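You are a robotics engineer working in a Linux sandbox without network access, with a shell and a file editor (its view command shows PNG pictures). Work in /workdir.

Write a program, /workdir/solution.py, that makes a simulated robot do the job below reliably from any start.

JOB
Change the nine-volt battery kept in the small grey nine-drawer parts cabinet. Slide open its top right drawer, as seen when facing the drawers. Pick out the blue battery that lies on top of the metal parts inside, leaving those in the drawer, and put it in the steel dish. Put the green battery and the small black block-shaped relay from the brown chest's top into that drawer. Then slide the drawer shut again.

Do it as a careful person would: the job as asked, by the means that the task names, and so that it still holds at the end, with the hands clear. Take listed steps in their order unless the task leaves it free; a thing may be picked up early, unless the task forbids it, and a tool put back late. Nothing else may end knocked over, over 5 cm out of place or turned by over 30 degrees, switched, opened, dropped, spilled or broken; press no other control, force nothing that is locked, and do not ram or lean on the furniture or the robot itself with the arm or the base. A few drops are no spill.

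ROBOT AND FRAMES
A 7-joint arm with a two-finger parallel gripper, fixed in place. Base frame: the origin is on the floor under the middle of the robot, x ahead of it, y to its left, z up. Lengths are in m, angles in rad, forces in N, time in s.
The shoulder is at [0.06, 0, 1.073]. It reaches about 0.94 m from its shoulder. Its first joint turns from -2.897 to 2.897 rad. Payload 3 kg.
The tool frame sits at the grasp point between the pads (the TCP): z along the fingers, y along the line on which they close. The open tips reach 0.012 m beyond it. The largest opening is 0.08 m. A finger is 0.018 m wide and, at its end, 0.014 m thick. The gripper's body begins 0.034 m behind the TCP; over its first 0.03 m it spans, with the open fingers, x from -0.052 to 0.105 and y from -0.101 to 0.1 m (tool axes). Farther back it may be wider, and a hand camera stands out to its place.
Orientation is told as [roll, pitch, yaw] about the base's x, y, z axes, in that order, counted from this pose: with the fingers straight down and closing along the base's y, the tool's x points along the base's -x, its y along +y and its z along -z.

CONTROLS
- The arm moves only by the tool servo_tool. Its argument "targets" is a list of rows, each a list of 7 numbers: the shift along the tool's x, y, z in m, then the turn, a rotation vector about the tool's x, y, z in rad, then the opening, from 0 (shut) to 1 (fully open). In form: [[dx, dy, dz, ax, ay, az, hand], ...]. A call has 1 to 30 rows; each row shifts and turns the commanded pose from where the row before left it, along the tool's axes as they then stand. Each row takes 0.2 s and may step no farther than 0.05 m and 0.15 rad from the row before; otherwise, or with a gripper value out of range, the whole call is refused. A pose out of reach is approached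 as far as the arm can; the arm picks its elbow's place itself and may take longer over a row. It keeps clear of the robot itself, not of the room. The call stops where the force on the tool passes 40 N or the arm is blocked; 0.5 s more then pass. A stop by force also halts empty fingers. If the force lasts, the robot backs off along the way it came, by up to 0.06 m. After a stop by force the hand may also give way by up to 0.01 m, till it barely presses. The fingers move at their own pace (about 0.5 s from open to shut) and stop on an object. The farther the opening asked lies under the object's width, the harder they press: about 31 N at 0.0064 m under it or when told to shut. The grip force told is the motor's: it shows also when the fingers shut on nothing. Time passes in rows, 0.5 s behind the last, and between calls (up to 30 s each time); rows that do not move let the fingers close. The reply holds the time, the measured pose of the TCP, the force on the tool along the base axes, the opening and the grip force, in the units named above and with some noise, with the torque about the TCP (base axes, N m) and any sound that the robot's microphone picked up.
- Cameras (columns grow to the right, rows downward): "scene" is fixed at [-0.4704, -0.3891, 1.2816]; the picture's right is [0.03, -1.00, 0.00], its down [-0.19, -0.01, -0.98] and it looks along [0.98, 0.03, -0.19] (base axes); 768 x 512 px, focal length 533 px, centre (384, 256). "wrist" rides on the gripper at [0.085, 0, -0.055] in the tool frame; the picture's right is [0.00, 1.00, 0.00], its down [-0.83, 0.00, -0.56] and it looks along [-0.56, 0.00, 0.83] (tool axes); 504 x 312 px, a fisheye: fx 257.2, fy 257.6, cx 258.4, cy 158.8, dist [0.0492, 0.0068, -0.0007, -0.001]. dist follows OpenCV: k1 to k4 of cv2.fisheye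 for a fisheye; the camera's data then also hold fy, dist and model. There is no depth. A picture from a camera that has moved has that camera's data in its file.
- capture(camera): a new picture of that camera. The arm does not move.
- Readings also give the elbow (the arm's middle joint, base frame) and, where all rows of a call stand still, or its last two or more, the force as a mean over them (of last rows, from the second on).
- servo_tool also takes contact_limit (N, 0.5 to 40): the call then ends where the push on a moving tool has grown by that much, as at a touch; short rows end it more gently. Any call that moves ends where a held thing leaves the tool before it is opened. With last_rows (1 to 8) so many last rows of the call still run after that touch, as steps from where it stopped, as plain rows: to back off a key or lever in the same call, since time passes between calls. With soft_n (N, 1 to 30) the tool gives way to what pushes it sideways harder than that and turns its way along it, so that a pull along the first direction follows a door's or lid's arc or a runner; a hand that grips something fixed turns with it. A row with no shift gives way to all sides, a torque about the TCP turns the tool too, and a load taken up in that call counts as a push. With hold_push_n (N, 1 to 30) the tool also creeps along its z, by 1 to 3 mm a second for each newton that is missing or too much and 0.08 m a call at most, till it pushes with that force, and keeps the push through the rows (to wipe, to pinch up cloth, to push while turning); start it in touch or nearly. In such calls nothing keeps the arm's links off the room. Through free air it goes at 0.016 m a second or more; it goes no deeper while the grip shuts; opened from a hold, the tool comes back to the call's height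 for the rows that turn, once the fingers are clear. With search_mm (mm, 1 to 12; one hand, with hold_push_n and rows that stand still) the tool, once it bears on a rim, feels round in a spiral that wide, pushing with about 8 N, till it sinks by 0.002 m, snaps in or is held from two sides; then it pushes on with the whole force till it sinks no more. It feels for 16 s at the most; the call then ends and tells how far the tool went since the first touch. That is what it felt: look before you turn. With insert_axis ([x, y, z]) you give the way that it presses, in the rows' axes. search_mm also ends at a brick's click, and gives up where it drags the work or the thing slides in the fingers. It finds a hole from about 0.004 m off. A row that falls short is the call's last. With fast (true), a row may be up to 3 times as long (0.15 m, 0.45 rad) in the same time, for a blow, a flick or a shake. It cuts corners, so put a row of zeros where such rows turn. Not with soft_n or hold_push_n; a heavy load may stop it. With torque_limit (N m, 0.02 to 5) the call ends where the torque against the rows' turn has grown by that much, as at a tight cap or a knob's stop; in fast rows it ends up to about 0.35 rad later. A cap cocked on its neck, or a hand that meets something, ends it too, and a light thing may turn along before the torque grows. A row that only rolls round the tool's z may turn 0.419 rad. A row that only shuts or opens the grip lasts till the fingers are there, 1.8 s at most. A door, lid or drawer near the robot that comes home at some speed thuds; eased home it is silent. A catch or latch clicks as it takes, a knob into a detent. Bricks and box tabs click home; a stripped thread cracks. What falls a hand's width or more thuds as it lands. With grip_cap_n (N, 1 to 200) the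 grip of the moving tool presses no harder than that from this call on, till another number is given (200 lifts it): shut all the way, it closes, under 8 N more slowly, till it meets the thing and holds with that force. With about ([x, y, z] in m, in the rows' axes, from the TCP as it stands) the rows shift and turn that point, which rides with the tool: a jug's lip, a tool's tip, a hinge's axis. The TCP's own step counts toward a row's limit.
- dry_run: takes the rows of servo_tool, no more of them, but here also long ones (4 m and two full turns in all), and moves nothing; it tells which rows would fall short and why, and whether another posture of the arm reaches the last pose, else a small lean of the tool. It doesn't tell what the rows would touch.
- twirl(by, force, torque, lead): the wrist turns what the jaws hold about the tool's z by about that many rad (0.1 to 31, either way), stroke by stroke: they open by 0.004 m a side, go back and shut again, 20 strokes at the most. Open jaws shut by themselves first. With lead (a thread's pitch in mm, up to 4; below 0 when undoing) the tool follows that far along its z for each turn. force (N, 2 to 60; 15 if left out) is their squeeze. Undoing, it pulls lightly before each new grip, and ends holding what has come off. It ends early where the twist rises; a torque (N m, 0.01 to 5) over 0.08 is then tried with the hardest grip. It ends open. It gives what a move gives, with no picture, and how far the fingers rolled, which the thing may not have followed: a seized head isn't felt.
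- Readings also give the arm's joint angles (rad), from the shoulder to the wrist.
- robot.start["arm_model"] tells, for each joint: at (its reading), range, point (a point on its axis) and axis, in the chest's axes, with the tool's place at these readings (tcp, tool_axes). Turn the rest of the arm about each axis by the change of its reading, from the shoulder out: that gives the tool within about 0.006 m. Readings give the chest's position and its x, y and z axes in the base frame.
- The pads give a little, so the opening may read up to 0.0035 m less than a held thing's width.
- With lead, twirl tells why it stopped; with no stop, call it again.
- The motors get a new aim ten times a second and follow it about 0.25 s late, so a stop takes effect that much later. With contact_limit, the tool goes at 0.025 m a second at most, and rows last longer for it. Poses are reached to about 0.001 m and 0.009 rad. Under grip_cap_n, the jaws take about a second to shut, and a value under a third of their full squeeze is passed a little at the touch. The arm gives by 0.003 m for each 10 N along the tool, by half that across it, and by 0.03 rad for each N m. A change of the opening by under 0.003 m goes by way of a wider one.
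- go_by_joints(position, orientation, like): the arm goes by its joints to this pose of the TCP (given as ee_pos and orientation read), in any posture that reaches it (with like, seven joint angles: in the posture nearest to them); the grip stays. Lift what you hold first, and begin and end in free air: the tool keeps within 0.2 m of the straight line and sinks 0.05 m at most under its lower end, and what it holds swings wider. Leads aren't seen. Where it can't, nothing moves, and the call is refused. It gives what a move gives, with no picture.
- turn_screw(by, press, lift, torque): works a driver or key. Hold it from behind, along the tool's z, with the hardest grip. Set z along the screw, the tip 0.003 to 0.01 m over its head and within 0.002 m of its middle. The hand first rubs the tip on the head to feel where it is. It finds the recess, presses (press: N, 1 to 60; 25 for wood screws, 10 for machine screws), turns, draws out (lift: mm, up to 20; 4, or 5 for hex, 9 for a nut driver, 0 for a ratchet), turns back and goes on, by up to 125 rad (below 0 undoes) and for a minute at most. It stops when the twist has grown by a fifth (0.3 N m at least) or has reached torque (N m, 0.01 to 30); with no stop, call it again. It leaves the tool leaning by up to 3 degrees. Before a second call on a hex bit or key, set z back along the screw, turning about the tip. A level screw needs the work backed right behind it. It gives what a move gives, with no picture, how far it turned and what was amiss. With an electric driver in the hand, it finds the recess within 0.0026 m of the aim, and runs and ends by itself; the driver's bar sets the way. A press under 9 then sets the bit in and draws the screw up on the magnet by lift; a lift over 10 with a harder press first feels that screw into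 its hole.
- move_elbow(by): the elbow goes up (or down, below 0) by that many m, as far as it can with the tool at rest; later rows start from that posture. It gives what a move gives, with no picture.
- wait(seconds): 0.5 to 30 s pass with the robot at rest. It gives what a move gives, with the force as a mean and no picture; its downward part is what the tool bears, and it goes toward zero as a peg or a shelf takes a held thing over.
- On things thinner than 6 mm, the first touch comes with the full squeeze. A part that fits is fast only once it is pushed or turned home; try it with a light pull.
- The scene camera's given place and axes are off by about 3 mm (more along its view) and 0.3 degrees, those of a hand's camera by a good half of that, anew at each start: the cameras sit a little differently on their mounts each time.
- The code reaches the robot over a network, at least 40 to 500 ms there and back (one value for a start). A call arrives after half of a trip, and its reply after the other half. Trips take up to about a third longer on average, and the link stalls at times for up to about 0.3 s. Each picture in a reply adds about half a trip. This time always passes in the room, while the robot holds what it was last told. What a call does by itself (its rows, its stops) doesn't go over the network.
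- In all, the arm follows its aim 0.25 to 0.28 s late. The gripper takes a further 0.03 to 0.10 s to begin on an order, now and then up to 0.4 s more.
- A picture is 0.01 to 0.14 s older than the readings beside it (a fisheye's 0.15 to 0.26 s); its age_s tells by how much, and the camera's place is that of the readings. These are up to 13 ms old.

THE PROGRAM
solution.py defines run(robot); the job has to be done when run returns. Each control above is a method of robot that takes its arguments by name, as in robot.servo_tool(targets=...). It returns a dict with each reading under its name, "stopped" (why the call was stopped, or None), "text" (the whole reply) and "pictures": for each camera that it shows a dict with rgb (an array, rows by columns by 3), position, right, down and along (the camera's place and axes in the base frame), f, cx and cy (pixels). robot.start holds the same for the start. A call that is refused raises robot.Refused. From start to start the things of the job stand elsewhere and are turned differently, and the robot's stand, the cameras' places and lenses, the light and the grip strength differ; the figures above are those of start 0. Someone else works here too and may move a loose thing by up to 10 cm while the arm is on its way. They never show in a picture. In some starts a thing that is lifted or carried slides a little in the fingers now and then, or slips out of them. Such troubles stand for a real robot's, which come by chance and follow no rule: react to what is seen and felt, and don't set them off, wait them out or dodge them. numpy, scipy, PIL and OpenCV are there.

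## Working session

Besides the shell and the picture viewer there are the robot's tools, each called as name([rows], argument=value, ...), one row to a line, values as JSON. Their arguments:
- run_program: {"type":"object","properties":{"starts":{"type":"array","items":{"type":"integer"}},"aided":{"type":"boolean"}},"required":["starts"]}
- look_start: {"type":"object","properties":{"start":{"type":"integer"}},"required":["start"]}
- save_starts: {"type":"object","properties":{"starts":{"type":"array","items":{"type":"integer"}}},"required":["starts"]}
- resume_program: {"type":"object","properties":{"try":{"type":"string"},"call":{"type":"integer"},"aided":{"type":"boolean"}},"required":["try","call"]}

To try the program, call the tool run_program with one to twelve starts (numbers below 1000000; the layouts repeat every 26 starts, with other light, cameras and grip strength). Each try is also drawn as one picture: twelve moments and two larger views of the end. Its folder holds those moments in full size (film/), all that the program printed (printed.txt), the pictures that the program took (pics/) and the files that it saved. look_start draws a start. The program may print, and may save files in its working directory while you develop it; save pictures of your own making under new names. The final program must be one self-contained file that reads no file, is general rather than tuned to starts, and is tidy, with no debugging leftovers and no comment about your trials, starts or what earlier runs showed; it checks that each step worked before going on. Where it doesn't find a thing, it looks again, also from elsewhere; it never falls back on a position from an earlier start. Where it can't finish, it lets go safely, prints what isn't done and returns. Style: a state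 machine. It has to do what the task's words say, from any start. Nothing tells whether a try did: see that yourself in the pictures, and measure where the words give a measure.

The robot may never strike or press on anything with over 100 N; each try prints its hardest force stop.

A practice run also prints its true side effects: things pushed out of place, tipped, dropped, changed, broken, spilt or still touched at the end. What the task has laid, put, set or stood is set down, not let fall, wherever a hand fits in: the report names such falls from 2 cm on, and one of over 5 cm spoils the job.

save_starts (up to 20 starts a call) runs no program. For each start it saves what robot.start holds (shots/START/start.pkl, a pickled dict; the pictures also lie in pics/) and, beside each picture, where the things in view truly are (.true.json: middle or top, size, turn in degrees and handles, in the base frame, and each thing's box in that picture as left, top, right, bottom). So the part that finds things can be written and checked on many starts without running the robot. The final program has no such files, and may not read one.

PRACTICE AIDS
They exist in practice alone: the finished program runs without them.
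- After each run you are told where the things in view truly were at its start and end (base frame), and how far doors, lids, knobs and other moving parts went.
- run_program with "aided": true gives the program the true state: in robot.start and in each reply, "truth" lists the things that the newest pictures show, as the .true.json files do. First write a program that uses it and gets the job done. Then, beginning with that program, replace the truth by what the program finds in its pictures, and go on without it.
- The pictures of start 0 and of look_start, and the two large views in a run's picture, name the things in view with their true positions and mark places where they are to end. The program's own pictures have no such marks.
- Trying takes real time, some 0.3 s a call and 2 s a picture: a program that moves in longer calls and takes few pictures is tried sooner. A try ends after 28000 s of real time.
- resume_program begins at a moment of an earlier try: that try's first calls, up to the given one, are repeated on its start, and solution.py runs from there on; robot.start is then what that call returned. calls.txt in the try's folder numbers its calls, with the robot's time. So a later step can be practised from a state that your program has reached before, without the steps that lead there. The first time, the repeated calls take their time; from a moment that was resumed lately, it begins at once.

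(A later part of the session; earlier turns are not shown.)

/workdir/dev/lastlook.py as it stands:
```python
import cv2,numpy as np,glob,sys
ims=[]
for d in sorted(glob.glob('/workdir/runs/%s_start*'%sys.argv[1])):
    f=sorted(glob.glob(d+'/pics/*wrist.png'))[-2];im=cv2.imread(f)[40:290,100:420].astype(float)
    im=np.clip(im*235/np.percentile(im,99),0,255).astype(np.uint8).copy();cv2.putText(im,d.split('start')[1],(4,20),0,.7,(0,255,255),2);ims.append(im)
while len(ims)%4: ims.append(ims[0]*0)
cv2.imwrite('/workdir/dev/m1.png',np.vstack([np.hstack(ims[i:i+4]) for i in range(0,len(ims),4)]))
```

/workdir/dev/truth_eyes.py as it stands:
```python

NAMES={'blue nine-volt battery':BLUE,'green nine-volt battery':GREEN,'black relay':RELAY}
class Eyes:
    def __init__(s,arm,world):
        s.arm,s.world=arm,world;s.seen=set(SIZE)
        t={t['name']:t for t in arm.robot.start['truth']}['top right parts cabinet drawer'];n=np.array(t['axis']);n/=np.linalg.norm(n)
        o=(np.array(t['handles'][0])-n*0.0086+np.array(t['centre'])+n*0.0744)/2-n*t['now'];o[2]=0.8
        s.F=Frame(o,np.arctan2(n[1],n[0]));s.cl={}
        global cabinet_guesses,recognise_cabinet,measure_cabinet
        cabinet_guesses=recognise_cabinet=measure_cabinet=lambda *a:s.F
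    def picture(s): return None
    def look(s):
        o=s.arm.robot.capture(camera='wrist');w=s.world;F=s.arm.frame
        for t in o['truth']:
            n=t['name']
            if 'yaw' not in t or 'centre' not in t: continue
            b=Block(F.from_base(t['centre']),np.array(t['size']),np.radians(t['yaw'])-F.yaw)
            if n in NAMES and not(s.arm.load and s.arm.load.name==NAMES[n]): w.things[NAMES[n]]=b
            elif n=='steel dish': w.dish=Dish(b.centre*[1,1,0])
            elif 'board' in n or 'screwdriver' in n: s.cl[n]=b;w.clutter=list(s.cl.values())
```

run_program(starts=[416,417,418,419,420,421,422,423,424,425,426,427])

```text
start 416: the program ran to its end; ended at 240 s after 108 calls; force stops 0; side effects: none; picture: runs/043_start416/film.png
truly, at the start (base frame, m): top right parts cabinet drawer middle [0.414, -0.696, 1.032], slid to 0.0 (shut 0.0, open 0.125); blue nine-volt battery middle [0.4, -0.683, 1.067], turned 135.0 degrees; steel dish middle [0.62, -0.322, 0.82], turned 33.0 degrees; green nine-volt battery middle [0.31, -0.557, 0.808], turned -71.0 degrees; top right parts cabinet drawer inside top [0.415, -0.697, 1.006], turned -135.0 degrees; black relay middle [0.327, -0.306, 0.808], turned 44.0 degrees
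truly, at the end (base frame, m): top right parts cabinet drawer middle [0.414, -0.696, 1.032], slid to -0.0 (shut 0.0, open 0.125); blue nine-volt battery middle [0.618, -0.318, 0.812], turned 134.0 degrees; steel dish middle [0.621, -0.321, 0.82], turned 33.0 degrees; green nine-volt battery middle [0.431, -0.701, 1.067], turned -45.0 degrees; top right parts cabinet drawer inside top [0.415, -0.697, 1.006], turned -135.0 degrees; black relay middle [0.383, -0.676, 1.066], turned 135.0 degrees; small green circuit board middle [0.509, -0.283, 0.806], turned -150.0 degrees; middle left parts cabinet drawer middle [0.597, -0.513, 0.935], slid to 0.0 (shut 0.0, open 0.125); blue screwdriver middle [0.792, -0.085, 0.812], turned 150.0 degrees; blue electrolytic capacitor middle [0.598, -0.514, 1.019], turned 165.0 degrees; top left parts cabinet drawer middle [0.597, -0.513, 1.032], slid to 0.0 (shut 0.0, open 0.125); bottom left parts cabinet drawer middle [0.597, -0.513, 0.838], slid to 0.0 (shut 0.0, open 0.125); black electrolytic capacitor middle [0.598, -0.514, 0.827], turned 135.0 degrees; top brown chest drawer middle [0.533, -0.307, 0.642], slid to 0.0 (shut 0.0, open 0.343); middle middle parts cabinet drawer middle [0.506, -0.605, 0.935], slid to 0.0 (shut 0.0, open 0.125); top middle parts cabinet drawer middle [0.506, -0.605, 1.032], slid to 0.0 (shut 0.0, open 0.125)
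truly, parts that move: top right parts cabinet drawer slides from 0 (shut) to 125 (open) mm: 0 at the start, 0 to 122.1 on the way, -0 at the end; top middle parts cabinet drawer slides from 0 (shut) to 125 (open) mm: 0 at the start, 0 to 0 on the way, 0 at the end; top left parts cabinet drawer slides from 0 (shut) to 125 (open) mm: 0 at the start, 0 to 0 on the way, 0 at the end; middle middle parts cabinet drawer slides from 0 (shut) to 125 (open) mm: 0 at the start, 0 to 0 on the way, 0 at the end; middle right parts cabinet drawer slides from 0 (shut) to 125 (open) mm: 0 at the start, 0 to 0 on the way, 0 at the end; middle left parts cabinet drawer slides from 0 (shut) to 125 (open) mm: 0 at the start, 0 to 0 on the way, 0 at the end; bottom right parts cabinet drawer slides from 0 (shut) to 125 (open) mm: 0 at the start, 0 to 0 on the way, 0 at the end; bottom middle parts cabinet drawer slides from 0 (shut) to 125 (open) mm: 0 at the start, 0 to 0 on the way, 0 at the end
Done.

start 417: the program ran to its end; ended at 178 s after 79 calls; force stops 0; side effects: none; picture: runs/043_start417/film.png
truly, at the start (base frame, m): top right parts cabinet drawer middle [0.413, 0.697, 1.032], slid to 0.0 (shut 0.0, open 0.125); blue nine-volt battery middle [0.4, 0.683, 1.067], turned -135.0 degrees; steel dish middle [0.078, 0.598, 0.82], turned -43.0 degrees; green nine-volt battery middle [0.183, 0.524, 0.808], turned 111.0 degrees; black relay middle [0.281, 0.566, 0.808], turned 65.0 degrees; aluminium power unit middle [0.414, 0.696, 1.047], turned -45.0 degrees
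truly, at the end (base frame, m): top right parts cabinet drawer middle [0.413, 0.697, 1.032], slid to -0.0 (shut 0.0, open 0.125); blue nine-volt battery middle [0.079, 0.595, 0.812], turned -135.0 degrees; steel dish middle [0.079, 0.598, 0.82], turned -43.0 degrees; black relay middle [0.394, 0.668, 1.066], turned 46.0 degrees; small green circuit board middle [0.0, 0.792, 0.806], turned -60.0 degrees; middle left parts cabinet drawer middle [0.23, 0.88, 0.935], slid to 0.0 (shut 0.0, open 0.125); blue electrolytic capacitor middle [0.231, 0.881, 1.019], turned -105.0 degrees; top left parts cabinet drawer middle [0.23, 0.88, 1.032], slid to 0.0 (shut 0.0, open 0.125); middle middle parts cabinet drawer middle [0.322, 0.788, 0.935], slid to 0.0 (shut 0.0, open 0.125); green ring choke middle [0.323, 0.789, 0.915], turned -115.0 degrees; top middle parts cabinet drawer middle [0.322, 0.788, 1.032], slid to 0.0 (shut 0.0, open 0.125); bottom left parts cabinet drawer middle [0.23, 0.88, 0.838], slid to 0.0 (shut 0.0, open 0.125); black electrolytic capacitor middle [0.231, 0.881, 0.827], turned -135.0 degrees; bottom middle parts cabinet drawer middle [0.322, 0.788, 0.838], slid to 0.0 (shut 0.0, open 0.125); middle right parts cabinet drawer middle [0.413, 0.697, 0.935], slid to 0.0 (shut 0.0, open 0.125); finned heat sink middle [0.413, 0.696, 1.021], turned -135.0 degrees
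truly, parts that move: top right parts cabinet drawer slides from 0 (shut) to 125 (open) mm: 0 at the start, 0 to 122.3 on the way, -0 at the end; top middle parts cabinet drawer slides from 0 (shut) to 125 (open) mm: 0 at the start, 0 to 0 on the way, 0 at the end; top left parts cabinet drawer slides from 0 (shut) to 125 (open) mm: 0 at the start, 0 to 0 on the way, 0 at the end; middle middle parts cabinet drawer slides from 0 (shut) to 125 (open) mm: 0 at the start, 0 to 0 on the way, 0 at the end; middle right parts cabinet drawer slides from 0 (shut) to 125 (open) mm: 0 at the start, 0 to 0 on the way, 0 at the end; middle left parts cabinet drawer slides from 0 (shut) to 125 (open) mm: 0 at the start, 0 to 0 on the way, 0 at the end; bottom right parts cabinet drawer slides from 0 (shut) to 125 (open) mm: 0 at the start, 0 to 0 on the way, 0 at the end; bottom middle parts cabinet drawer slides from 0 (shut) to 125 (open) mm: 0 at the start, 0 to 0 on the way, 0 at the end
Done.

start 418: the program ran to its end; ended at 220 s after 96 calls; force stops 0; side effects: none; picture: runs/043_start418/film.png
truly, at the start (base frame, m): top right parts cabinet drawer middle [0.835, -0.15, 1.032], slid to 0.0 (shut 0.0, open 0.125); blue nine-volt battery middle [0.816, -0.15, 1.067], turned 180.0 degrees; steel dish middle [0.544, 0.059, 0.82], turned -140.0 degrees; green nine-volt battery middle [0.547, -0.121, 0.808], turned 121.0 degrees; black relay middle [0.712, -0.154, 0.808], turned -149.0 degrees
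truly, at the end (base frame, m): top right parts cabinet drawer middle [0.835, -0.15, 1.032], slid to -0.0 (shut 0.0, open 0.125); blue nine-volt battery middle [0.54, 0.058, 0.812], turned -179.0 degrees; steel dish middle [0.544, 0.058, 0.82], turned -140.0 degrees; black relay middle [0.799, -0.158, 1.066], turned -180.0 degrees; small green circuit board middle [0.61, 0.21, 0.806], turned -105.0 degrees; middle left parts cabinet drawer middle [0.835, 0.109, 0.935], slid to 0.0 (shut 0.0, open 0.125); top left parts cabinet drawer middle [0.835, 0.109, 1.032], slid to 0.0 (shut 0.0, open 0.125); middle middle parts cabinet drawer middle [0.835, -0.02, 0.935], slid to 0.0 (shut 0.0, open 0.125); green ring choke middle [0.836, -0.02, 0.915], turned -160.0 degrees; top middle parts cabinet drawer middle [0.835, -0.02, 1.032], slid to 0.0 (shut 0.0, open 0.125); bottom left parts cabinet drawer middle [0.835, 0.109, 0.838], slid to 0.0 (shut 0.0, open 0.125); black electrolytic capacitor middle [0.837, 0.109, 0.827], turned 180.0 degrees; bottom middle parts cabinet drawer middle [0.835, -0.02, 0.838], slid to 0.0 (shut 0.0, open 0.125); middle right parts cabinet drawer middle [0.835, -0.15, 0.935], slid to 0.0 (shut 0.0, open 0.125); top brown chest drawer middle [0.644, 0.21, 0.642], slid to 0.0 (shut 0.0, open 0.343); finned heat sink middle [0.835, -0.15, 1.021], turned 180.0 degrees
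truly, parts that move: top right parts cabinet drawer slides from 0 (shut) to 125 (open) mm: 0 at the start, 0 to 124.4 on the way, -0 at the end; top middle parts cabinet drawer slides from 0 (shut) to 125 (open) mm: 0 at the start, 0 to 0 on the way, 0 at the end; top left parts cabinet drawer slides from 0 (shut) to 125 (open) mm: 0 at the start, 0 to 0 on the way, 0 at the end; middle middle parts cabinet drawer slides from 0 (shut) to 125 (open) mm: 0 at the start, 0 to 0 on the way, 0 at the end; middle right parts cabinet drawer slides from 0 (shut) to 125 (open) mm: 0 at the start, 0 to 0 on the way, 0 at the end; middle left parts cabinet drawer slides from 0 (shut) to 125 (open) mm: 0 at the start, 0 to 0 on the way, 0 at the end; bottom right parts cabinet drawer slides from 0 (shut) to 125 (open) mm: 0 at the start, 0 to 0 on the way, 0 at the end; bottom middle parts cabinet drawer slides from 0 (shut) to 125 (open) mm: 0 at the start, 0 to 0 on the way, 0 at the end
Done.

start 419: the program ran to its end; ended at 219 s after 96 calls; force stops 0; side effects: none; picture: runs/043_start419/film.png
truly, at the start (base frame, m): top right parts cabinet drawer middle [0.414, -0.696, 1.032], slid to 0.0 (shut 0.0, open 0.125); blue nine-volt battery middle [0.4, -0.683, 1.067], turned 135.0 degrees; steel dish middle [0.429, -0.476, 0.82], turned -59.0 degrees; green nine-volt battery middle [0.285, -0.373, 0.808], turned -158.0 degrees; black relay middle [0.246, -0.61, 0.808], turned -172.0 degrees
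truly, at the end (base frame, m): top right parts cabinet drawer middle [0.414, -0.696, 1.032], slid to -0.0 (shut 0.0, open 0.125); blue nine-volt battery middle [0.425, -0.473, 0.812], turned 136.0 degrees; steel dish middle [0.428, -0.476, 0.82], turned -59.0 degrees; green nine-volt battery middle [0.426, -0.699, 1.067], turned 135.0 degrees; black relay middle [0.382, -0.677, 1.066], turned 135.0 degrees; middle middle parts cabinet drawer middle [0.506, -0.605, 0.935], slid to 0.0 (shut 0.0, open 0.125); green ring choke middle [0.507, -0.606, 0.915], turned 155.0 degrees; top middle parts cabinet drawer middle [0.506, -0.605, 1.032], slid to 0.0 (shut 0.0, open 0.125); middle left parts cabinet drawer middle [0.597, -0.513, 0.935], slid to 0.0 (shut 0.0, open 0.125); bottom middle parts cabinet drawer middle [0.506, -0.605, 0.838], slid to 0.0 (shut 0.0, open 0.125); bottom left parts cabinet drawer middle [0.597, -0.513, 0.838], slid to 0.0 (shut 0.0, open 0.125); black electrolytic capacitor middle [0.598, -0.514, 0.827], turned 135.0 degrees; small green circuit board middle [0.509, -0.283, 0.806], turned -150.0 degrees; middle right parts cabinet drawer middle [0.414, -0.696, 0.935], slid to 0.0 (shut 0.0, open 0.125); finned heat sink middle [0.413, -0.696, 1.021], turned 135.0 degrees; aluminium power unit middle [0.413, -0.696, 1.047], turned -135.0 degrees
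truly, parts that move: top right parts cabinet drawer slides from 0 (shut) to 125 (open) mm: 0 at the start, 0 to 121.2 on the way, -0 at the end; top middle parts cabinet drawer slides from 0 (shut) to 125 (open) mm: 0 at the start, 0 to 0 on the way, 0 at the end; top left parts cabinet drawer slides from 0 (shut) to 125 (open) mm: 0 at the start, 0 to 0 on the way, 0 at the end; middle middle parts cabinet drawer slides from 0 (shut) to 125 (open) mm: 0 at the start, 0 to 0 on the way, 0 at the end; middle right parts cabinet drawer slides from 0 (shut) to 125 (open) mm: 0 at the start, 0 to 0 on the way, 0 at the end; middle left parts cabinet drawer slides from 0 (shut) to 125 (open) mm: 0 at the start, 0 to 0 on the way, 0 at the end; bottom right parts cabinet drawer slides from 0 (shut) to 125 (open) mm: 0 at the start, 0 to 0 on the way, 0 at the end; bottom middle parts cabinet drawer slides from 0 (shut) to 125 (open) mm: 0 at the start, 0 to 0 on the way, 0 at the end
Done.

start 420: the program ran to its end; ended at 201 s after 89 calls; force stops 0; side effects: none; picture: runs/043_start420/film.png
truly, at the start (base frame, m): top right parts cabinet drawer middle [0.414, -0.696, 1.032], slid to 0.0 (shut 0.0, open 0.125); blue nine-volt battery middle [0.4, -0.683, 1.067], turned 135.0 degrees; steel dish middle [0.356, -0.328, 0.82], turned -158.0 degrees; green nine-volt battery middle [0.407, -0.431, 0.808], turned -131.0 degrees; black relay middle [0.346, -0.484, 0.808], turned 32.0 degrees
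truly, at the end (base frame, m): top right parts cabinet drawer middle [0.414, -0.696, 1.032], slid to -0.0 (shut 0.0, open 0.125); blue nine-volt battery middle [0.349, -0.325, 0.812], turned 136.0 degrees; steel dish middle [0.355, -0.329, 0.82], turned -158.0 degrees; green nine-volt battery middle [0.423, -0.705, 1.067], turned -135.0 degrees; black relay middle [0.381, -0.675, 1.066], turned 47.0 degrees; small green circuit board middle [0.509, -0.283, 0.806], turned -150.0 degrees; middle left parts cabinet drawer middle [0.597, -0.513, 0.935], slid to 0.0 (shut 0.0, open 0.125); top left parts cabinet drawer middle [0.597, -0.513, 1.032], slid to 0.0 (shut 0.0, open 0.125); middle middle parts cabinet drawer middle [0.506, -0.605, 0.935], slid to 0.0 (shut 0.0, open 0.125); green ring choke middle [0.507, -0.606, 0.915], turned 155.0 degrees; top middle parts cabinet drawer middle [0.506, -0.605, 1.032], slid to 0.0 (shut 0.0, open 0.125); bottom left parts cabinet drawer middle [0.597, -0.513, 0.838], slid to 0.0 (shut 0.0, open 0.125); black electrolytic capacitor middle [0.598, -0.514, 0.827], turned 135.0 degrees; bottom middle parts cabinet drawer middle [0.506, -0.605, 0.838], slid to 0.0 (shut 0.0, open 0.125); middle right parts cabinet drawer middle [0.414, -0.696, 0.935], slid to 0.0 (shut 0.0, open 0.125); finned heat sink middle [0.414, -0.696, 1.021], turned 135.0 degrees
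truly, parts that move: top right parts cabinet drawer slides from 0 (shut) to 125 (open) mm: 0 at the start, 0 to 121.2 on the way, -0 at the end; top middle parts cabinet drawer slides from 0 (shut) to 125 (open) mm: 0 at the start, 0 to 0 on the way, 0 at the end; top left parts cabinet drawer slides from 0 (shut) to 125 (open) mm: 0 at the start, 0 to 0 on the way, 0 at the end; middle middle parts cabinet drawer slides from 0 (shut) to 125 (open) mm: 0 at the start, 0 to 0 on the way, 0 at the end; middle right parts cabinet drawer slides from 0 (shut) to 125 (open) mm: 0 at the start, 0 to 0 on the way, 0 at the end; middle left parts cabinet drawer slides from 0 (shut) to 125 (open) mm: 0 at the start, 0 to 0 on the way, 0 at the end; bottom right parts cabinet drawer slides from 0 (shut) to 125 (open) mm: 0 at the start, 0 to 0 on the way, 0 at the end; bottom middle parts cabinet drawer slides from 0 (shut) to 125 (open) mm: 0 at the start, 0 to 0 on the way, 0 at the end
Done.

start 421: the program ran to its end; ended at 227 s after 100 calls; force stops 0; side effects: none; picture: runs/043_start421/film.png
truly, at the start (base frame, m): top right parts cabinet drawer middle [0.484, 0.697, 1.032], slid to 0.0 (shut 0.0, open 0.125); blue nine-volt battery middle [0.478, 0.69, 1.067], turned -135.0 degrees; steel dish middle [0.233, 0.602, 0.82], turned 25.0 degrees; green nine-volt battery middle [0.334, 0.661, 0.808], turned -60.0 degrees; top right parts cabinet drawer inside top [0.485, 0.698, 1.006], turned -45.0 degrees; black relay middle [0.265, 0.49, 0.808], turned 159.0 degrees
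truly, at the end (base frame, m): top right parts cabinet drawer middle [0.484, 0.697, 1.032], slid to -0.0 (shut 0.0, open 0.125); blue nine-volt battery middle [0.235, 0.6, 0.812], turned -149.0 degrees; steel dish middle [0.234, 0.601, 0.82], turned 25.0 degrees; green nine-volt battery middle [0.486, 0.708, 1.067], turned -135.0 degrees; top right parts cabinet drawer inside top [0.485, 0.698, 1.006], turned -45.0 degrees; black relay middle [0.464, 0.666, 1.066], turned -135.0 degrees; middle right parts cabinet drawer middle [0.484, 0.697, 0.935], slid to 0.0 (shut 0.0, open 0.125); middle middle parts cabinet drawer middle [0.392, 0.788, 0.935], slid to 0.0 (shut 0.0, open 0.125); finned heat sink middle [0.491, 0.703, 1.021], turned -135.0 degrees; green ring choke middle [0.394, 0.789, 0.915], turned -115.0 degrees; top middle parts cabinet drawer middle [0.392, 0.788, 1.032], slid to 0.0 (shut 0.0, open 0.125); aluminium power unit middle [0.491, 0.703, 1.047], turned -45.0 degrees; bottom right parts cabinet drawer middle [0.484, 0.697, 0.838], slid to 0.0 (shut 0.0, open 0.125); yellow film capacitor middle [0.485, 0.698, 0.819], turned -125.0 degrees; bottom middle parts cabinet drawer middle [0.392, 0.788, 0.838], slid to 0.0 (shut 0.0, open 0.125); middle left parts cabinet drawer middle [0.301, 0.88, 0.935], slid to 0.0 (shut 0.0, open 0.125)
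truly, parts that move: top right parts cabinet drawer slides from 0 (shut) to 125 (open) mm: 0 at the start, 0 to 124.8 on the way, -0 at the end; top middle parts cabinet drawer slides from 0 (shut) to 125 (open) mm: 0 at the start, 0 to 0 on the way, 0 at the end; top left parts cabinet drawer slides from 0 (shut) to 125 (open) mm: 0 at the start, 0 to 0 on the way, 0 at the end; middle middle parts cabinet drawer slides from 0 (shut) to 125 (open) mm: 0 at the start, 0 to 0 on the way, 0 at the end; middle right parts cabinet drawer slides from 0 (shut) to 125 (open) mm: 0 at the start, 0 to 0 on the way, 0 at the end; middle left parts cabinet drawer slides from 0 (shut) to 125 (open) mm: 0 at the start, 0 to 0 on the way, 0 at the end; bottom right parts cabinet drawer slides from 0 (shut) to 125 (open) mm: 0 at the start, 0 to 0 on the way, 0 at the end; bottom middle parts cabinet drawer slides from 0 (shut) to 125 (open) mm: 0 at the start, 0 to 0 on the way, 0 at the end
Done.

start 422: the program ran to its end; ended at 227 s after 113 calls; force stops 0; side effects: none; picture: runs/043_start422/film.png
truly, at the start (base frame, m): top right parts cabinet drawer middle [0.099, 0.785, 1.032], slid to 0.0 (shut 0.0, open 0.125); blue nine-volt battery middle [0.1, 0.773, 1.067], turned -90.0 degrees; steel dish middle [0.1, 0.491, 0.82], turned 28.0 degrees; green nine-volt battery middle [0.172, 0.605, 0.808], turned -20.0 degrees; black relay middle [0.058, 0.62, 0.808], turned 92.0 degrees
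truly, at the end (base frame, m): top right parts cabinet drawer middle [0.099, 0.785, 1.032], slid to -0.0 (shut 0.0, open 0.125); blue nine-volt battery middle [0.101, 0.487, 0.812], turned -90.0 degrees; steel dish middle [0.1, 0.491, 0.82], turned 28.0 degrees; top right parts cabinet drawer inside top [0.099, 0.787, 1.006], turned 0.0 degrees; black relay middle [0.109, 0.75, 1.066], turned 90.0 degrees; middle right parts cabinet drawer middle [0.099, 0.785, 0.935], slid to 0.0 (shut 0.0, open 0.125); finned heat sink middle [0.1, 0.792, 1.021], turned -90.0 degrees; middle middle parts cabinet drawer middle [-0.03, 0.785, 0.935], slid to 0.0 (shut 0.0, open 0.125); aluminium power unit middle [0.1, 0.792, 1.047], turned 0.0 degrees; top middle parts cabinet drawer middle [-0.03, 0.785, 1.032], slid to 0.0 (shut 0.0, open 0.125); green ring choke middle [-0.03, 0.786, 0.915], turned -70.0 degrees; bottom right parts cabinet drawer middle [0.099, 0.785, 0.838], slid to 0.0 (shut 0.0, open 0.125); yellow film capacitor middle [0.099, 0.787, 0.819], turned -80.0 degrees; bottom middle parts cabinet drawer middle [-0.03, 0.785, 0.838], slid to 0.0 (shut 0.0, open 0.125); middle left parts cabinet drawer middle [-0.159, 0.785, 0.935], slid to 0.0 (shut 0.0, open 0.125); small green circuit board middle [-0.26, 0.56, 0.806], turned -15.0 degrees
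truly, parts that move: top right parts cabinet drawer slides from 0 (shut) to 125 (open) mm: 0 at the start, 0 to 122.7 on the way, -0 at the end; top middle parts cabinet drawer slides from 0 (shut) to 125 (open) mm: 0 at the start, 0 to 0 on the way, 0 at the end; top left parts cabinet drawer slides from 0 (shut) to 125 (open) mm: 0 at the start, 0 to 0 on the way, 0 at the end; middle middle parts cabinet drawer slides from 0 (shut) to 125 (open) mm: 0 at the start, 0 to 0 on the way, 0 at the end; middle right parts cabinet drawer slides from 0 (shut) to 125 (open) mm: 0 at the start, 0 to 0 on the way, 0 at the end; middle left parts cabinet drawer slides from 0 (shut) to 125 (open) mm: 0 at the start, 0 to 0 on the way, 0 at the end; bottom right parts cabinet drawer slides from 0 (shut) to 125 (open) mm: 0 at the start, 0 to 0 on the way, 0 at the end; bottom middle parts cabinet drawer slides from 0 (shut) to 125 (open) mm: 0 at the start, 0 to 0 on the way, 0 at the end
Done.

start 423: the program ran to its end; ended at 411 s after 164 calls; force stops 0; side effects: none; picture: runs/043_start423/film.png
truly, at the start (base frame, m): top right parts cabinet drawer middle [0.343, -0.767, 1.032], slid to 0.0 (shut 0.0, open 0.125); blue nine-volt battery middle [0.325, -0.759, 1.067], turned 135.0 degrees; steel dish middle [0.266, -0.605, 0.82], turned 57.0 degrees; green nine-volt battery middle [0.378, -0.437, 0.808], turned -122.0 degrees; black relay middle [0.126, -0.549, 0.808], turned -135.0 degrees; top middle parts cabinet drawer middle [0.435, -0.675, 1.032], slid to 0.0 (shut 0.0, open 0.125); top left parts cabinet drawer middle [0.526, -0.584, 1.032], slid to 0.0 (shut 0.0, open 0.125); aluminium power unit middle [0.338, -0.772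, 1.047], turned -135.0 degrees; blue electrolytic capacitor middle [0.527, -0.585, 1.019], turned 165.0 degrees
truly, at the end (base frame, m): top right parts cabinet drawer middle [0.343, -0.767, 1.032], slid to -0.0 (shut 0.0, open 0.125); blue nine-volt battery middle [0.266, -0.603, 0.812], turned 76.0 degrees; steel dish middle [0.265, -0.605, 0.82], turned 58.0 degrees; black relay middle [0.126, -0.549, 0.808], turned -135.0 degrees; middle right parts cabinet drawer middle [0.343, -0.767, 0.935], slid to 0.0 (shut 0.0, open 0.125); finned heat sink middle [0.338, -0.772, 1.021], turned 135.0 degrees; aluminium power unit middle [0.338, -0.772, 1.047], turned -135.0 degrees; middle middle parts cabinet drawer middle [0.435, -0.675, 0.935], slid to 0.0 (shut 0.0, open 0.125); top middle parts cabinet drawer middle [0.435, -0.675, 1.032], slid to 0.0 (shut 0.0, open 0.125); green ring choke middle [0.436, -0.676, 0.915], turned 155.0 degrees; bottom right parts cabinet drawer middle [0.343, -0.767, 0.838], slid to 0.0 (shut 0.0, open 0.125); yellow film capacitor middle [0.344, -0.768, 0.819], turned 145.0 degrees; bottom middle parts cabinet drawer middle [0.435, -0.675, 0.838], slid to 0.0 (shut 0.0, open 0.125); small green circuit board middle [0.438, -0.354, 0.806], turned -150.0 degrees; middle left parts cabinet drawer middle [0.526, -0.584, 0.935], slid to 0.0 (shut 0.0, open 0.125); bottom left parts cabinet drawer middle [0.526, -0.584, 0.838], slid to 0.0 (shut 0.0, open 0.125)
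truly, parts that move: top right parts cabinet drawer slides from 0 (shut) to 125 (open) mm: 0 at the start, 0 to 123.9 on the way, -0 at the end; top middle parts cabinet drawer slides from 0 (shut) to 125 (open) mm: 0 at the start, 0 to 0 on the way, 0 at the end; top left parts cabinet drawer slides from 0 (shut) to 125 (open) mm: 0 at the start, 0 to 0 on the way, 0 at the end; middle middle parts cabinet drawer slides from 0 (shut) to 125 (open) mm: 0 at the start, 0 to 0 on the way, 0 at the end; middle right parts cabinet drawer slides from 0 (shut) to 125 (open) mm: 0 at the start, 0 to 0 on the way, 0 at the end; middle left parts cabinet drawer slides from 0 (shut) to 125 (open) mm: 0 at the start, 0 to 0 on the way, 0 at the end; bottom right parts cabinet drawer slides from 0 (shut) to 125 (open) mm: 0 at the start, 0 to 0 on the way, 0 at the end; bottom middle parts cabinet drawer slides from 0 (shut) to 125 (open) mm: 0 at the start, 0 to 0 on the way, 0 at the end
Setback: the hand has no room for the relay.
Setback: the hand has no room for the relay.
Setback: the hand has no room for the relay.
Setback: the hand has no room for the relay.
Setback: the hand has no room for the relay.
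Setback: the hand has no room for the relay.
Setback: the hand has no room for the relay.
Not done: the relay isn't in the drawer.

start 424: the program ran to its end; ended at 244 s after 110 calls; force stops 0; side effects: none; picture: runs/043_start424/film.png
truly, at the start (base frame, m): top right parts cabinet drawer middle [0.413, 0.485, 1.032], slid to 0.0 (shut 0.0, open 0.125); blue nine-volt battery middle [0.409, 0.48, 1.067], turned -135.0 degrees; steel dish middle [0.071, 0.688, 0.82], turned -73.0 degrees; green nine-volt battery middle [0.23, 0.444, 0.808], turned 94.0 degrees; top right parts cabinet drawer inside top [0.414, 0.486, 1.006], turned -45.0 degrees; black relay middle [0.205, 0.496, 0.808], turned -74.0 degrees; aluminium power unit middle [0.423, 0.494, 1.047], turned -45.0 degrees; finned heat sink middle [0.423, 0.494, 1.021], turned -135.0 degrees; top middle parts cabinet drawer middle [0.322, 0.576, 1.032], slid to 0.0 (shut 0.0, open 0.125)
truly, at the end (base frame, m): top right parts cabinet drawer middle [0.413, 0.485, 1.032], slid to -0.0 (shut 0.0, open 0.125); blue nine-volt battery middle [0.065, 0.689, 0.812], turned -166.0 degrees; steel dish middle [0.07, 0.69, 0.82], turned -73.0 degrees; green nine-volt battery middle [0.417, 0.503, 1.067], turned 45.0 degrees; black relay middle [0.394, 0.454, 1.066], turned -135.0 degrees; small green circuit board middle [0.0, 0.58, 0.806], turned -60.0 degrees; middle left parts cabinet drawer middle [0.23, 0.668, 0.935], slid to 0.0 (shut 0.0, open 0.125); bottom left parts cabinet drawer middle [0.23, 0.668, 0.838], slid to 0.0 (shut 0.0, open 0.125); black electrolytic capacitor middle [0.231, 0.669, 0.827], turned -135.0 degrees; middle middle parts cabinet drawer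 middle [0.322, 0.576, 0.935], slid to 0.0 (shut 0.0, open 0.125); green ring choke middle [0.323, 0.577, 0.915], turned -115.0 degrees; top middle parts cabinet drawer middle [0.322, 0.576, 1.032], slid to 0.0 (shut 0.0, open 0.125); bottom middle parts cabinet drawer middle [0.322, 0.576, 0.838], slid to 0.0 (shut 0.0, open 0.125); top brown chest drawer middle [0.024, 0.604, 0.642], slid to 0.0 (shut 0.0, open 0.343); middle right parts cabinet drawer middle [0.413, 0.485, 0.935], slid to 0.0 (shut 0.0, open 0.125); finned heat sink middle [0.423, 0.493, 1.021], turned -135.0 degrees
truly, parts that move: top right parts cabinet drawer slides from 0 (shut) to 125 (open) mm: 0 at the start, 0 to 124.5 on the way, -0 at the end; top middle parts cabinet drawer slides from 0 (shut) to 125 (open) mm: 0 at the start, 0 to 0 on the way, 0 at the end; top left parts cabinet drawer slides from 0 (shut) to 125 (open) mm: 0 at the start, 0 to 0 on the way, 0 at the end; middle middle parts cabinet drawer slides from 0 (shut) to 125 (open) mm: 0 at the start, 0 to 0 on the way, 0 at the end; middle right parts cabinet drawer slides from 0 (shut) to 125 (open) mm: 0 at the start, 0 to 0 on the way, 0 at the end; middle left parts cabinet drawer slides from 0 (shut) to 125 (open) mm: 0 at the start, 0 to 0 on the way, 0 at the end; bottom right parts cabinet drawer slides from 0 (shut) to 125 (open) mm: 0 at the start, 0 to 0 on the way, 0 at the end; bottom middle parts cabinet drawer slides from 0 (shut) to 125 (open) mm: 0 at the start, 0 to 0 on the way, 0 at the end
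Done.

start 425: the program ran to its end; ended at 242 s after 121 calls; force stops 1, the hardest at 40 N; side effects: none; picture: runs/043_start425/film.png
truly, at the start (base frame, m): top right parts cabinet drawer middle [0.696, 0.414, 1.032], slid to 0.0 (shut 0.0, open 0.125); blue nine-volt battery middle [0.683, 0.4, 1.067], turned -135.0 degrees; steel dish middle [0.348, 0.601, 0.82], turned -72.0 degrees; green nine-volt battery middle [0.472, 0.36, 0.808], turned -5.0 degrees; black relay middle [0.422, 0.272, 0.808], turned -66.0 degrees
truly, at the end (base frame, m): top right parts cabinet drawer middle [0.696, 0.414, 1.032], slid to -0.0 (shut 0.0, open 0.125); blue nine-volt battery middle [0.346, 0.602, 0.812], turned -166.0 degrees; steel dish middle [0.348, 0.602, 0.82], turned -72.0 degrees; black relay middle [0.679, 0.386, 1.065], turned -136.0 degrees; small green circuit board middle [0.283, 0.509, 0.806], turned -60.0 degrees; middle left parts cabinet drawer middle [0.513, 0.597, 0.935], slid to 0.0 (shut 0.0, open 0.125); top left parts cabinet drawer middle [0.513, 0.597, 1.032], slid to 0.0 (shut 0.0, open 0.125); bottom left parts cabinet drawer middle [0.513, 0.597, 0.838], slid to 0.0 (shut 0.0, open 0.125); black electrolytic capacitor middle [0.514, 0.598, 0.827], turned -135.0 degrees; middle middle parts cabinet drawer middle [0.605, 0.506, 0.935], slid to 0.0 (shut 0.0, open 0.125); green ring choke middle [0.606, 0.507, 0.915], turned -115.0 degrees; top middle parts cabinet drawer middle [0.605, 0.506, 1.032], slid to 0.0 (shut 0.0, open 0.125); bottom middle parts cabinet drawer middle [0.605, 0.506, 0.838], slid to 0.0 (shut 0.0, open 0.125); top brown chest drawer middle [0.307, 0.533, 0.642], slid to 0.0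 (shut 0.0, open 0.343); middle right parts cabinet drawer middle [0.696, 0.414, 0.935], slid to 0.0 (shut 0.0, open 0.125); finned heat sink middle [0.696, 0.413, 1.021], turned -135.0 degrees
truly, parts that move: top right parts cabinet drawer slides from 0 (shut) to 125 (open) mm: 0 at the start, 0 to 122.8 on the way, -0 at the end; top middle parts cabinet drawer slides from 0 (shut) to 125 (open) mm: 0 at the start, 0 to 0 on the way, 0 at the end; top left parts cabinet drawer slides from 0 (shut) to 125 (open) mm: 0 at the start, 0 to 0 on the way, 0 at the end; middle middle parts cabinet drawer slides from 0 (shut) to 125 (open) mm: 0 at the start, 0 to 0 on the way, 0 at the end; middle right parts cabinet drawer slides from 0 (shut) to 125 (open) mm: 0 at the start, 0 to 0 on the way, 0 at the end; middle left parts cabinet drawer slides from 0 (shut) to 125 (open) mm: 0 at the start, 0 to 0 on the way, 0 at the end; bottom right parts cabinet drawer slides from 0 (shut) to 125 (open) mm: 0 at the start, 0 to 0 on the way, 0 at the end; bottom middle parts cabinet drawer slides from 0 (shut) to 125 (open) mm: 0 at the start, 0 to 0 on the way, 0 at the end
Setback: the fingers didn't get hold of the green battery.
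The green battery slipped out of the fingers.
The relay slipped out of the fingers.
Done.

start 426: the program ran to its end; ended at 184 s after 89 calls; force stops 0; side effects: none; picture: runs/043_start426/film.png
truly, at the start (base frame, m): top right parts cabinet drawer middle [0.484, 0.626, 1.032], slid to 0.0 (shut 0.0, open 0.125); blue nine-volt battery middle [0.471, 0.613, 1.067], turned -135.0 degrees; steel dish middle [0.22, 0.692, 0.82], turned 49.0 degrees; green nine-volt battery middle [0.223, 0.523, 0.808], turned -2.0 degrees; black relay middle [0.335, 0.371, 0.808], turned -87.0 degrees
truly, at the end (base frame, m): top right parts cabinet drawer middle [0.484, 0.626, 1.032], slid to -0.0 (shut 0.0, open 0.125); blue nine-volt battery middle [0.216, 0.689, 0.812], turned -135.0 degrees; steel dish middle [0.219, 0.692, 0.82], turned 49.0 degrees; middle middle parts cabinet drawer middle [0.392, 0.718, 0.935], slid to 0.0 (shut 0.0, open 0.125); green ring choke middle [0.393, 0.719, 0.915], turned -115.0 degrees; top middle parts cabinet drawer middle [0.392, 0.718, 1.032], slid to 0.0 (shut 0.0, open 0.125); middle left parts cabinet drawer middle [0.301, 0.809, 0.935], slid to 0.0 (shut 0.0, open 0.125); blue electrolytic capacitor middle [0.302, 0.81, 1.019], turned -105.0 degrees; top left parts cabinet drawer middle [0.301, 0.809, 1.032], slid to 0.0 (shut 0.0, open 0.125); bottom middle parts cabinet drawer middle [0.392, 0.718, 0.838], slid to 0.0 (shut 0.0, open 0.125); bottom left parts cabinet drawer middle [0.301, 0.809, 0.838], slid to 0.0 (shut 0.0, open 0.125); black electrolytic capacitor middle [0.302, 0.81, 0.827], turned -135.0 degrees; small green circuit board middle [0.071, 0.721, 0.806], turned -60.0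 degrees; middle right parts cabinet drawer middle [0.484, 0.626, 0.935], slid to 0.0 (shut 0.0, open 0.125); bottom right parts cabinet drawer middle [0.484, 0.626, 0.838], slid to 0.0 (shut 0.0, open 0.125); yellow film capacitor middle [0.485, 0.627, 0.819], turned -125.0 degrees
truly, parts that move: top right parts cabinet drawer slides from 0 (shut) to 125 (open) mm: 0 at the start, 0 to 121.4 on the way, -0 at the end; top middle parts cabinet drawer slides from 0 (shut) to 125 (open) mm: 0 at the start, 0 to 0 on the way, 0 at the end; top left parts cabinet drawer slides from 0 (shut) to 125 (open) mm: 0 at the start, 0 to 0 on the way, 0 at the end; middle middle parts cabinet drawer slides from 0 (shut) to 125 (open) mm: 0 at the start, 0 to 0 on the way, 0 at the end; middle right parts cabinet drawer slides from 0 (shut) to 125 (open) mm: 0 at the start, 0 to 0 on the way, 0 at the end; middle left parts cabinet drawer slides from 0 (shut) to 125 (open) mm: 0 at the start, 0 to 0 on the way, 0 at the end; bottom right parts cabinet drawer slides from 0 (shut) to 125 (open) mm: 0 at the start, 0 to 0 on the way, 0 at the end; bottom middle parts cabinet drawer slides from 0 (shut) to 125 (open) mm: 0 at the start, 0 to 0 on the way, 0 at the end
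The relay slipped out of the fingers.
Done.

start 427: the program ran to its end; ended at 228 s after 109 calls; force stops 0; side effects: none; picture: runs/043_start427/film.png
truly, at the start (base frame, m): top right parts cabinet drawer middle [0.484, 0.626, 1.032], slid to 0.0 (shut 0.0, open 0.125); blue nine-volt battery middle [0.471, 0.613, 1.067], turned -135.0 degrees; steel dish middle [0.214, 0.614, 0.82], turned 48.0 degrees; green nine-volt battery middle [0.326, 0.561, 0.808], turned -53.0 degrees; black relay middle [0.377, 0.487, 0.808], turned -158.0 degrees; aluminium power unit middle [0.484, 0.626, 1.047], turned -45.0 degrees; finned heat sink middle [0.484, 0.626, 1.021], turned -135.0 degrees; top middle parts cabinet drawer middle [0.392, 0.718, 1.032], slid to 0.0 (shut 0.0, open 0.125)
truly, at the end (base frame, m): blue nine-volt battery middle [0.212, 0.609, 0.812], turned -135.0 degrees; steel dish middle [0.215, 0.614, 0.82], turned 48.0 degrees; middle middle parts cabinet drawer middle [0.392, 0.718, 0.935], slid to 0.0 (shut 0.0, open 0.125); green ring choke middle [0.394, 0.719, 0.915], turned -115.0 degrees; top middle parts cabinet drawer middle [0.392, 0.718, 1.032], slid to 0.0 (shut 0.0, open 0.125); middle left parts cabinet drawer middle [0.301, 0.809, 0.935], slid to 0.0 (shut 0.0, open 0.125); blue electrolytic capacitor middle [0.302, 0.81, 1.019], turned -105.0 degrees; top left parts cabinet drawer middle [0.301, 0.809, 1.032], slid to 0.0 (shut 0.0, open 0.125); bottom middle parts cabinet drawer middle [0.392, 0.718, 0.838], slid to 0.0 (shut 0.0, open 0.125); bottom left parts cabinet drawer middle [0.301, 0.809, 0.838], slid to 0.0 (shut 0.0, open 0.125); black electrolytic capacitor middle [0.302, 0.81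, 0.827], turned -135.0 degrees; small green circuit board middle [0.071, 0.721, 0.806], turned -60.0 degrees; middle right parts cabinet drawer middle [0.484, 0.626, 0.935], slid to 0.0 (shut 0.0, open 0.125); bottom right parts cabinet drawer middle [0.484, 0.626, 0.838], slid to 0.0 (shut 0.0, open 0.125); yellow film capacitor middle [0.485, 0.627, 0.819], turned -125.0 degrees; top brown chest drawer middle [0.095, 0.746, 0.642], slid to 0.0 (shut 0.0, open 0.343)
truly, parts that move: top right parts cabinet drawer slides from 0 (shut) to 125 (open) mm: 0 at the start, 0 to 124.5 on the way, -0 at the end; top middle parts cabinet drawer slides from 0 (shut) to 125 (open) mm: 0 at the start, 0 to 0 on the way, 0 at the end; top left parts cabinet drawer slides from 0 (shut) to 125 (open) mm: 0 at the start, 0 to 0 on the way, 0 at the end; middle middle parts cabinet drawer slides from 0 (shut) to 125 (open) mm: 0 at the start, 0 to 0 on the way, 0 at the end; middle right parts cabinet drawer slides from 0 (shut) to 125 (open) mm: 0 at the start, 0 to 0 on the way, 0 at the end; middle left parts cabinet drawer slides from 0 (shut) to 125 (open) mm: 0 at the start, 0 to 0 on the way, 0 at the end; bottom right parts cabinet drawer slides from 0 (shut) to 125 (open) mm: 0 at the start, 0 to 0 on the way, 0 at the end; bottom middle parts cabinet drawer slides from 0 (shut) to 125 (open) mm: 0 at the start, 0 to 0 on the way, 0 at the end
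Done.
```

```bash
cd /workdir && md5sum solution.py && wc -l src/*.py && cat dev/build.sh && python dev/lastlook.py 043 && ls runs/043_start423 runs/043_start423/pics && cat runs/043_start423/printed.txt
```

```text
51fe5b0f0638cbb5128bde13a91871af  solution.py
  219 src/10_geometry.py
  161 src/20_world.py
   70 src/30_view.py
  108 src/32_cabinet.py
  209 src/34_sheet.py
  124 src/36_eyes.py
   86 src/40_arm.py
  287 src/50_planner.py
  362 src/60_job.py
 1626 total
#!/bin/bash
cd /workdir
case $1 in
truth) cat src/*.py dev/truth_eyes.py dev/logger.py > ${2:-solution.py};;
log) cat src/*.py dev/logger.py > ${2:-solution.py};;
final) cat src/*.py > ${2:-solution.py};;
esac
runs/043_start423:
calls.txt
film
film.png
pics
printed.txt
solution.py

runs/043_start423/pics:
000_scene.json
000_scene.png
000_wrist.json
000_wrist.png
002_wrist.json
002_wrist.png
005_wrist.json
005_wrist.png
007_wrist.json
007_wrist.png
009_wrist.json
009_wrist.png
012_wrist.json
012_wrist.png
028_wrist.json
028_wrist.png
031_wrist.json
031_wrist.png
040_wrist.json
040_wrist.png
048_wrist.json
048_wrist.png
050_wrist.json
050_wrist.png
061_wrist.json
061_wrist.png
069_wrist.json
069_wrist.png
071_wrist.json
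071_wrist.png
074_wrist.json
074_wrist.png
085_wrist.json
085_wrist.png
100_wrist.json
100_wrist.png
104_wrist.json
104_wrist.png
113_wrist.json
113_wrist.png
129_wrist.json
129_wrist.png
132_wrist.json
132_wrist.png
140_wrist.json
140_wrist.png
144_wrist.json
144_wrist.png
159_wrist.json
159_wrist.png
162_wrist.json
162_wrist.png
170_wrist.json
170_wrist.png
185_wrist.json
185_wrist.png
188_wrist.json
188_wrist.png
196_wrist.json
196_wrist.png
199_wrist.json
199_wrist.png
Setback: the hand has no room for the relay.
Setback: the hand has no room for the relay.
Setback: the hand has no room for the relay.
Setback: the hand has no room for the relay.
Setback: the hand has no room for the relay.
Setback: the hand has no room for the relay.
Setback: the hand has no room for the relay.
Not done: the relay isn't in the drawer.
```

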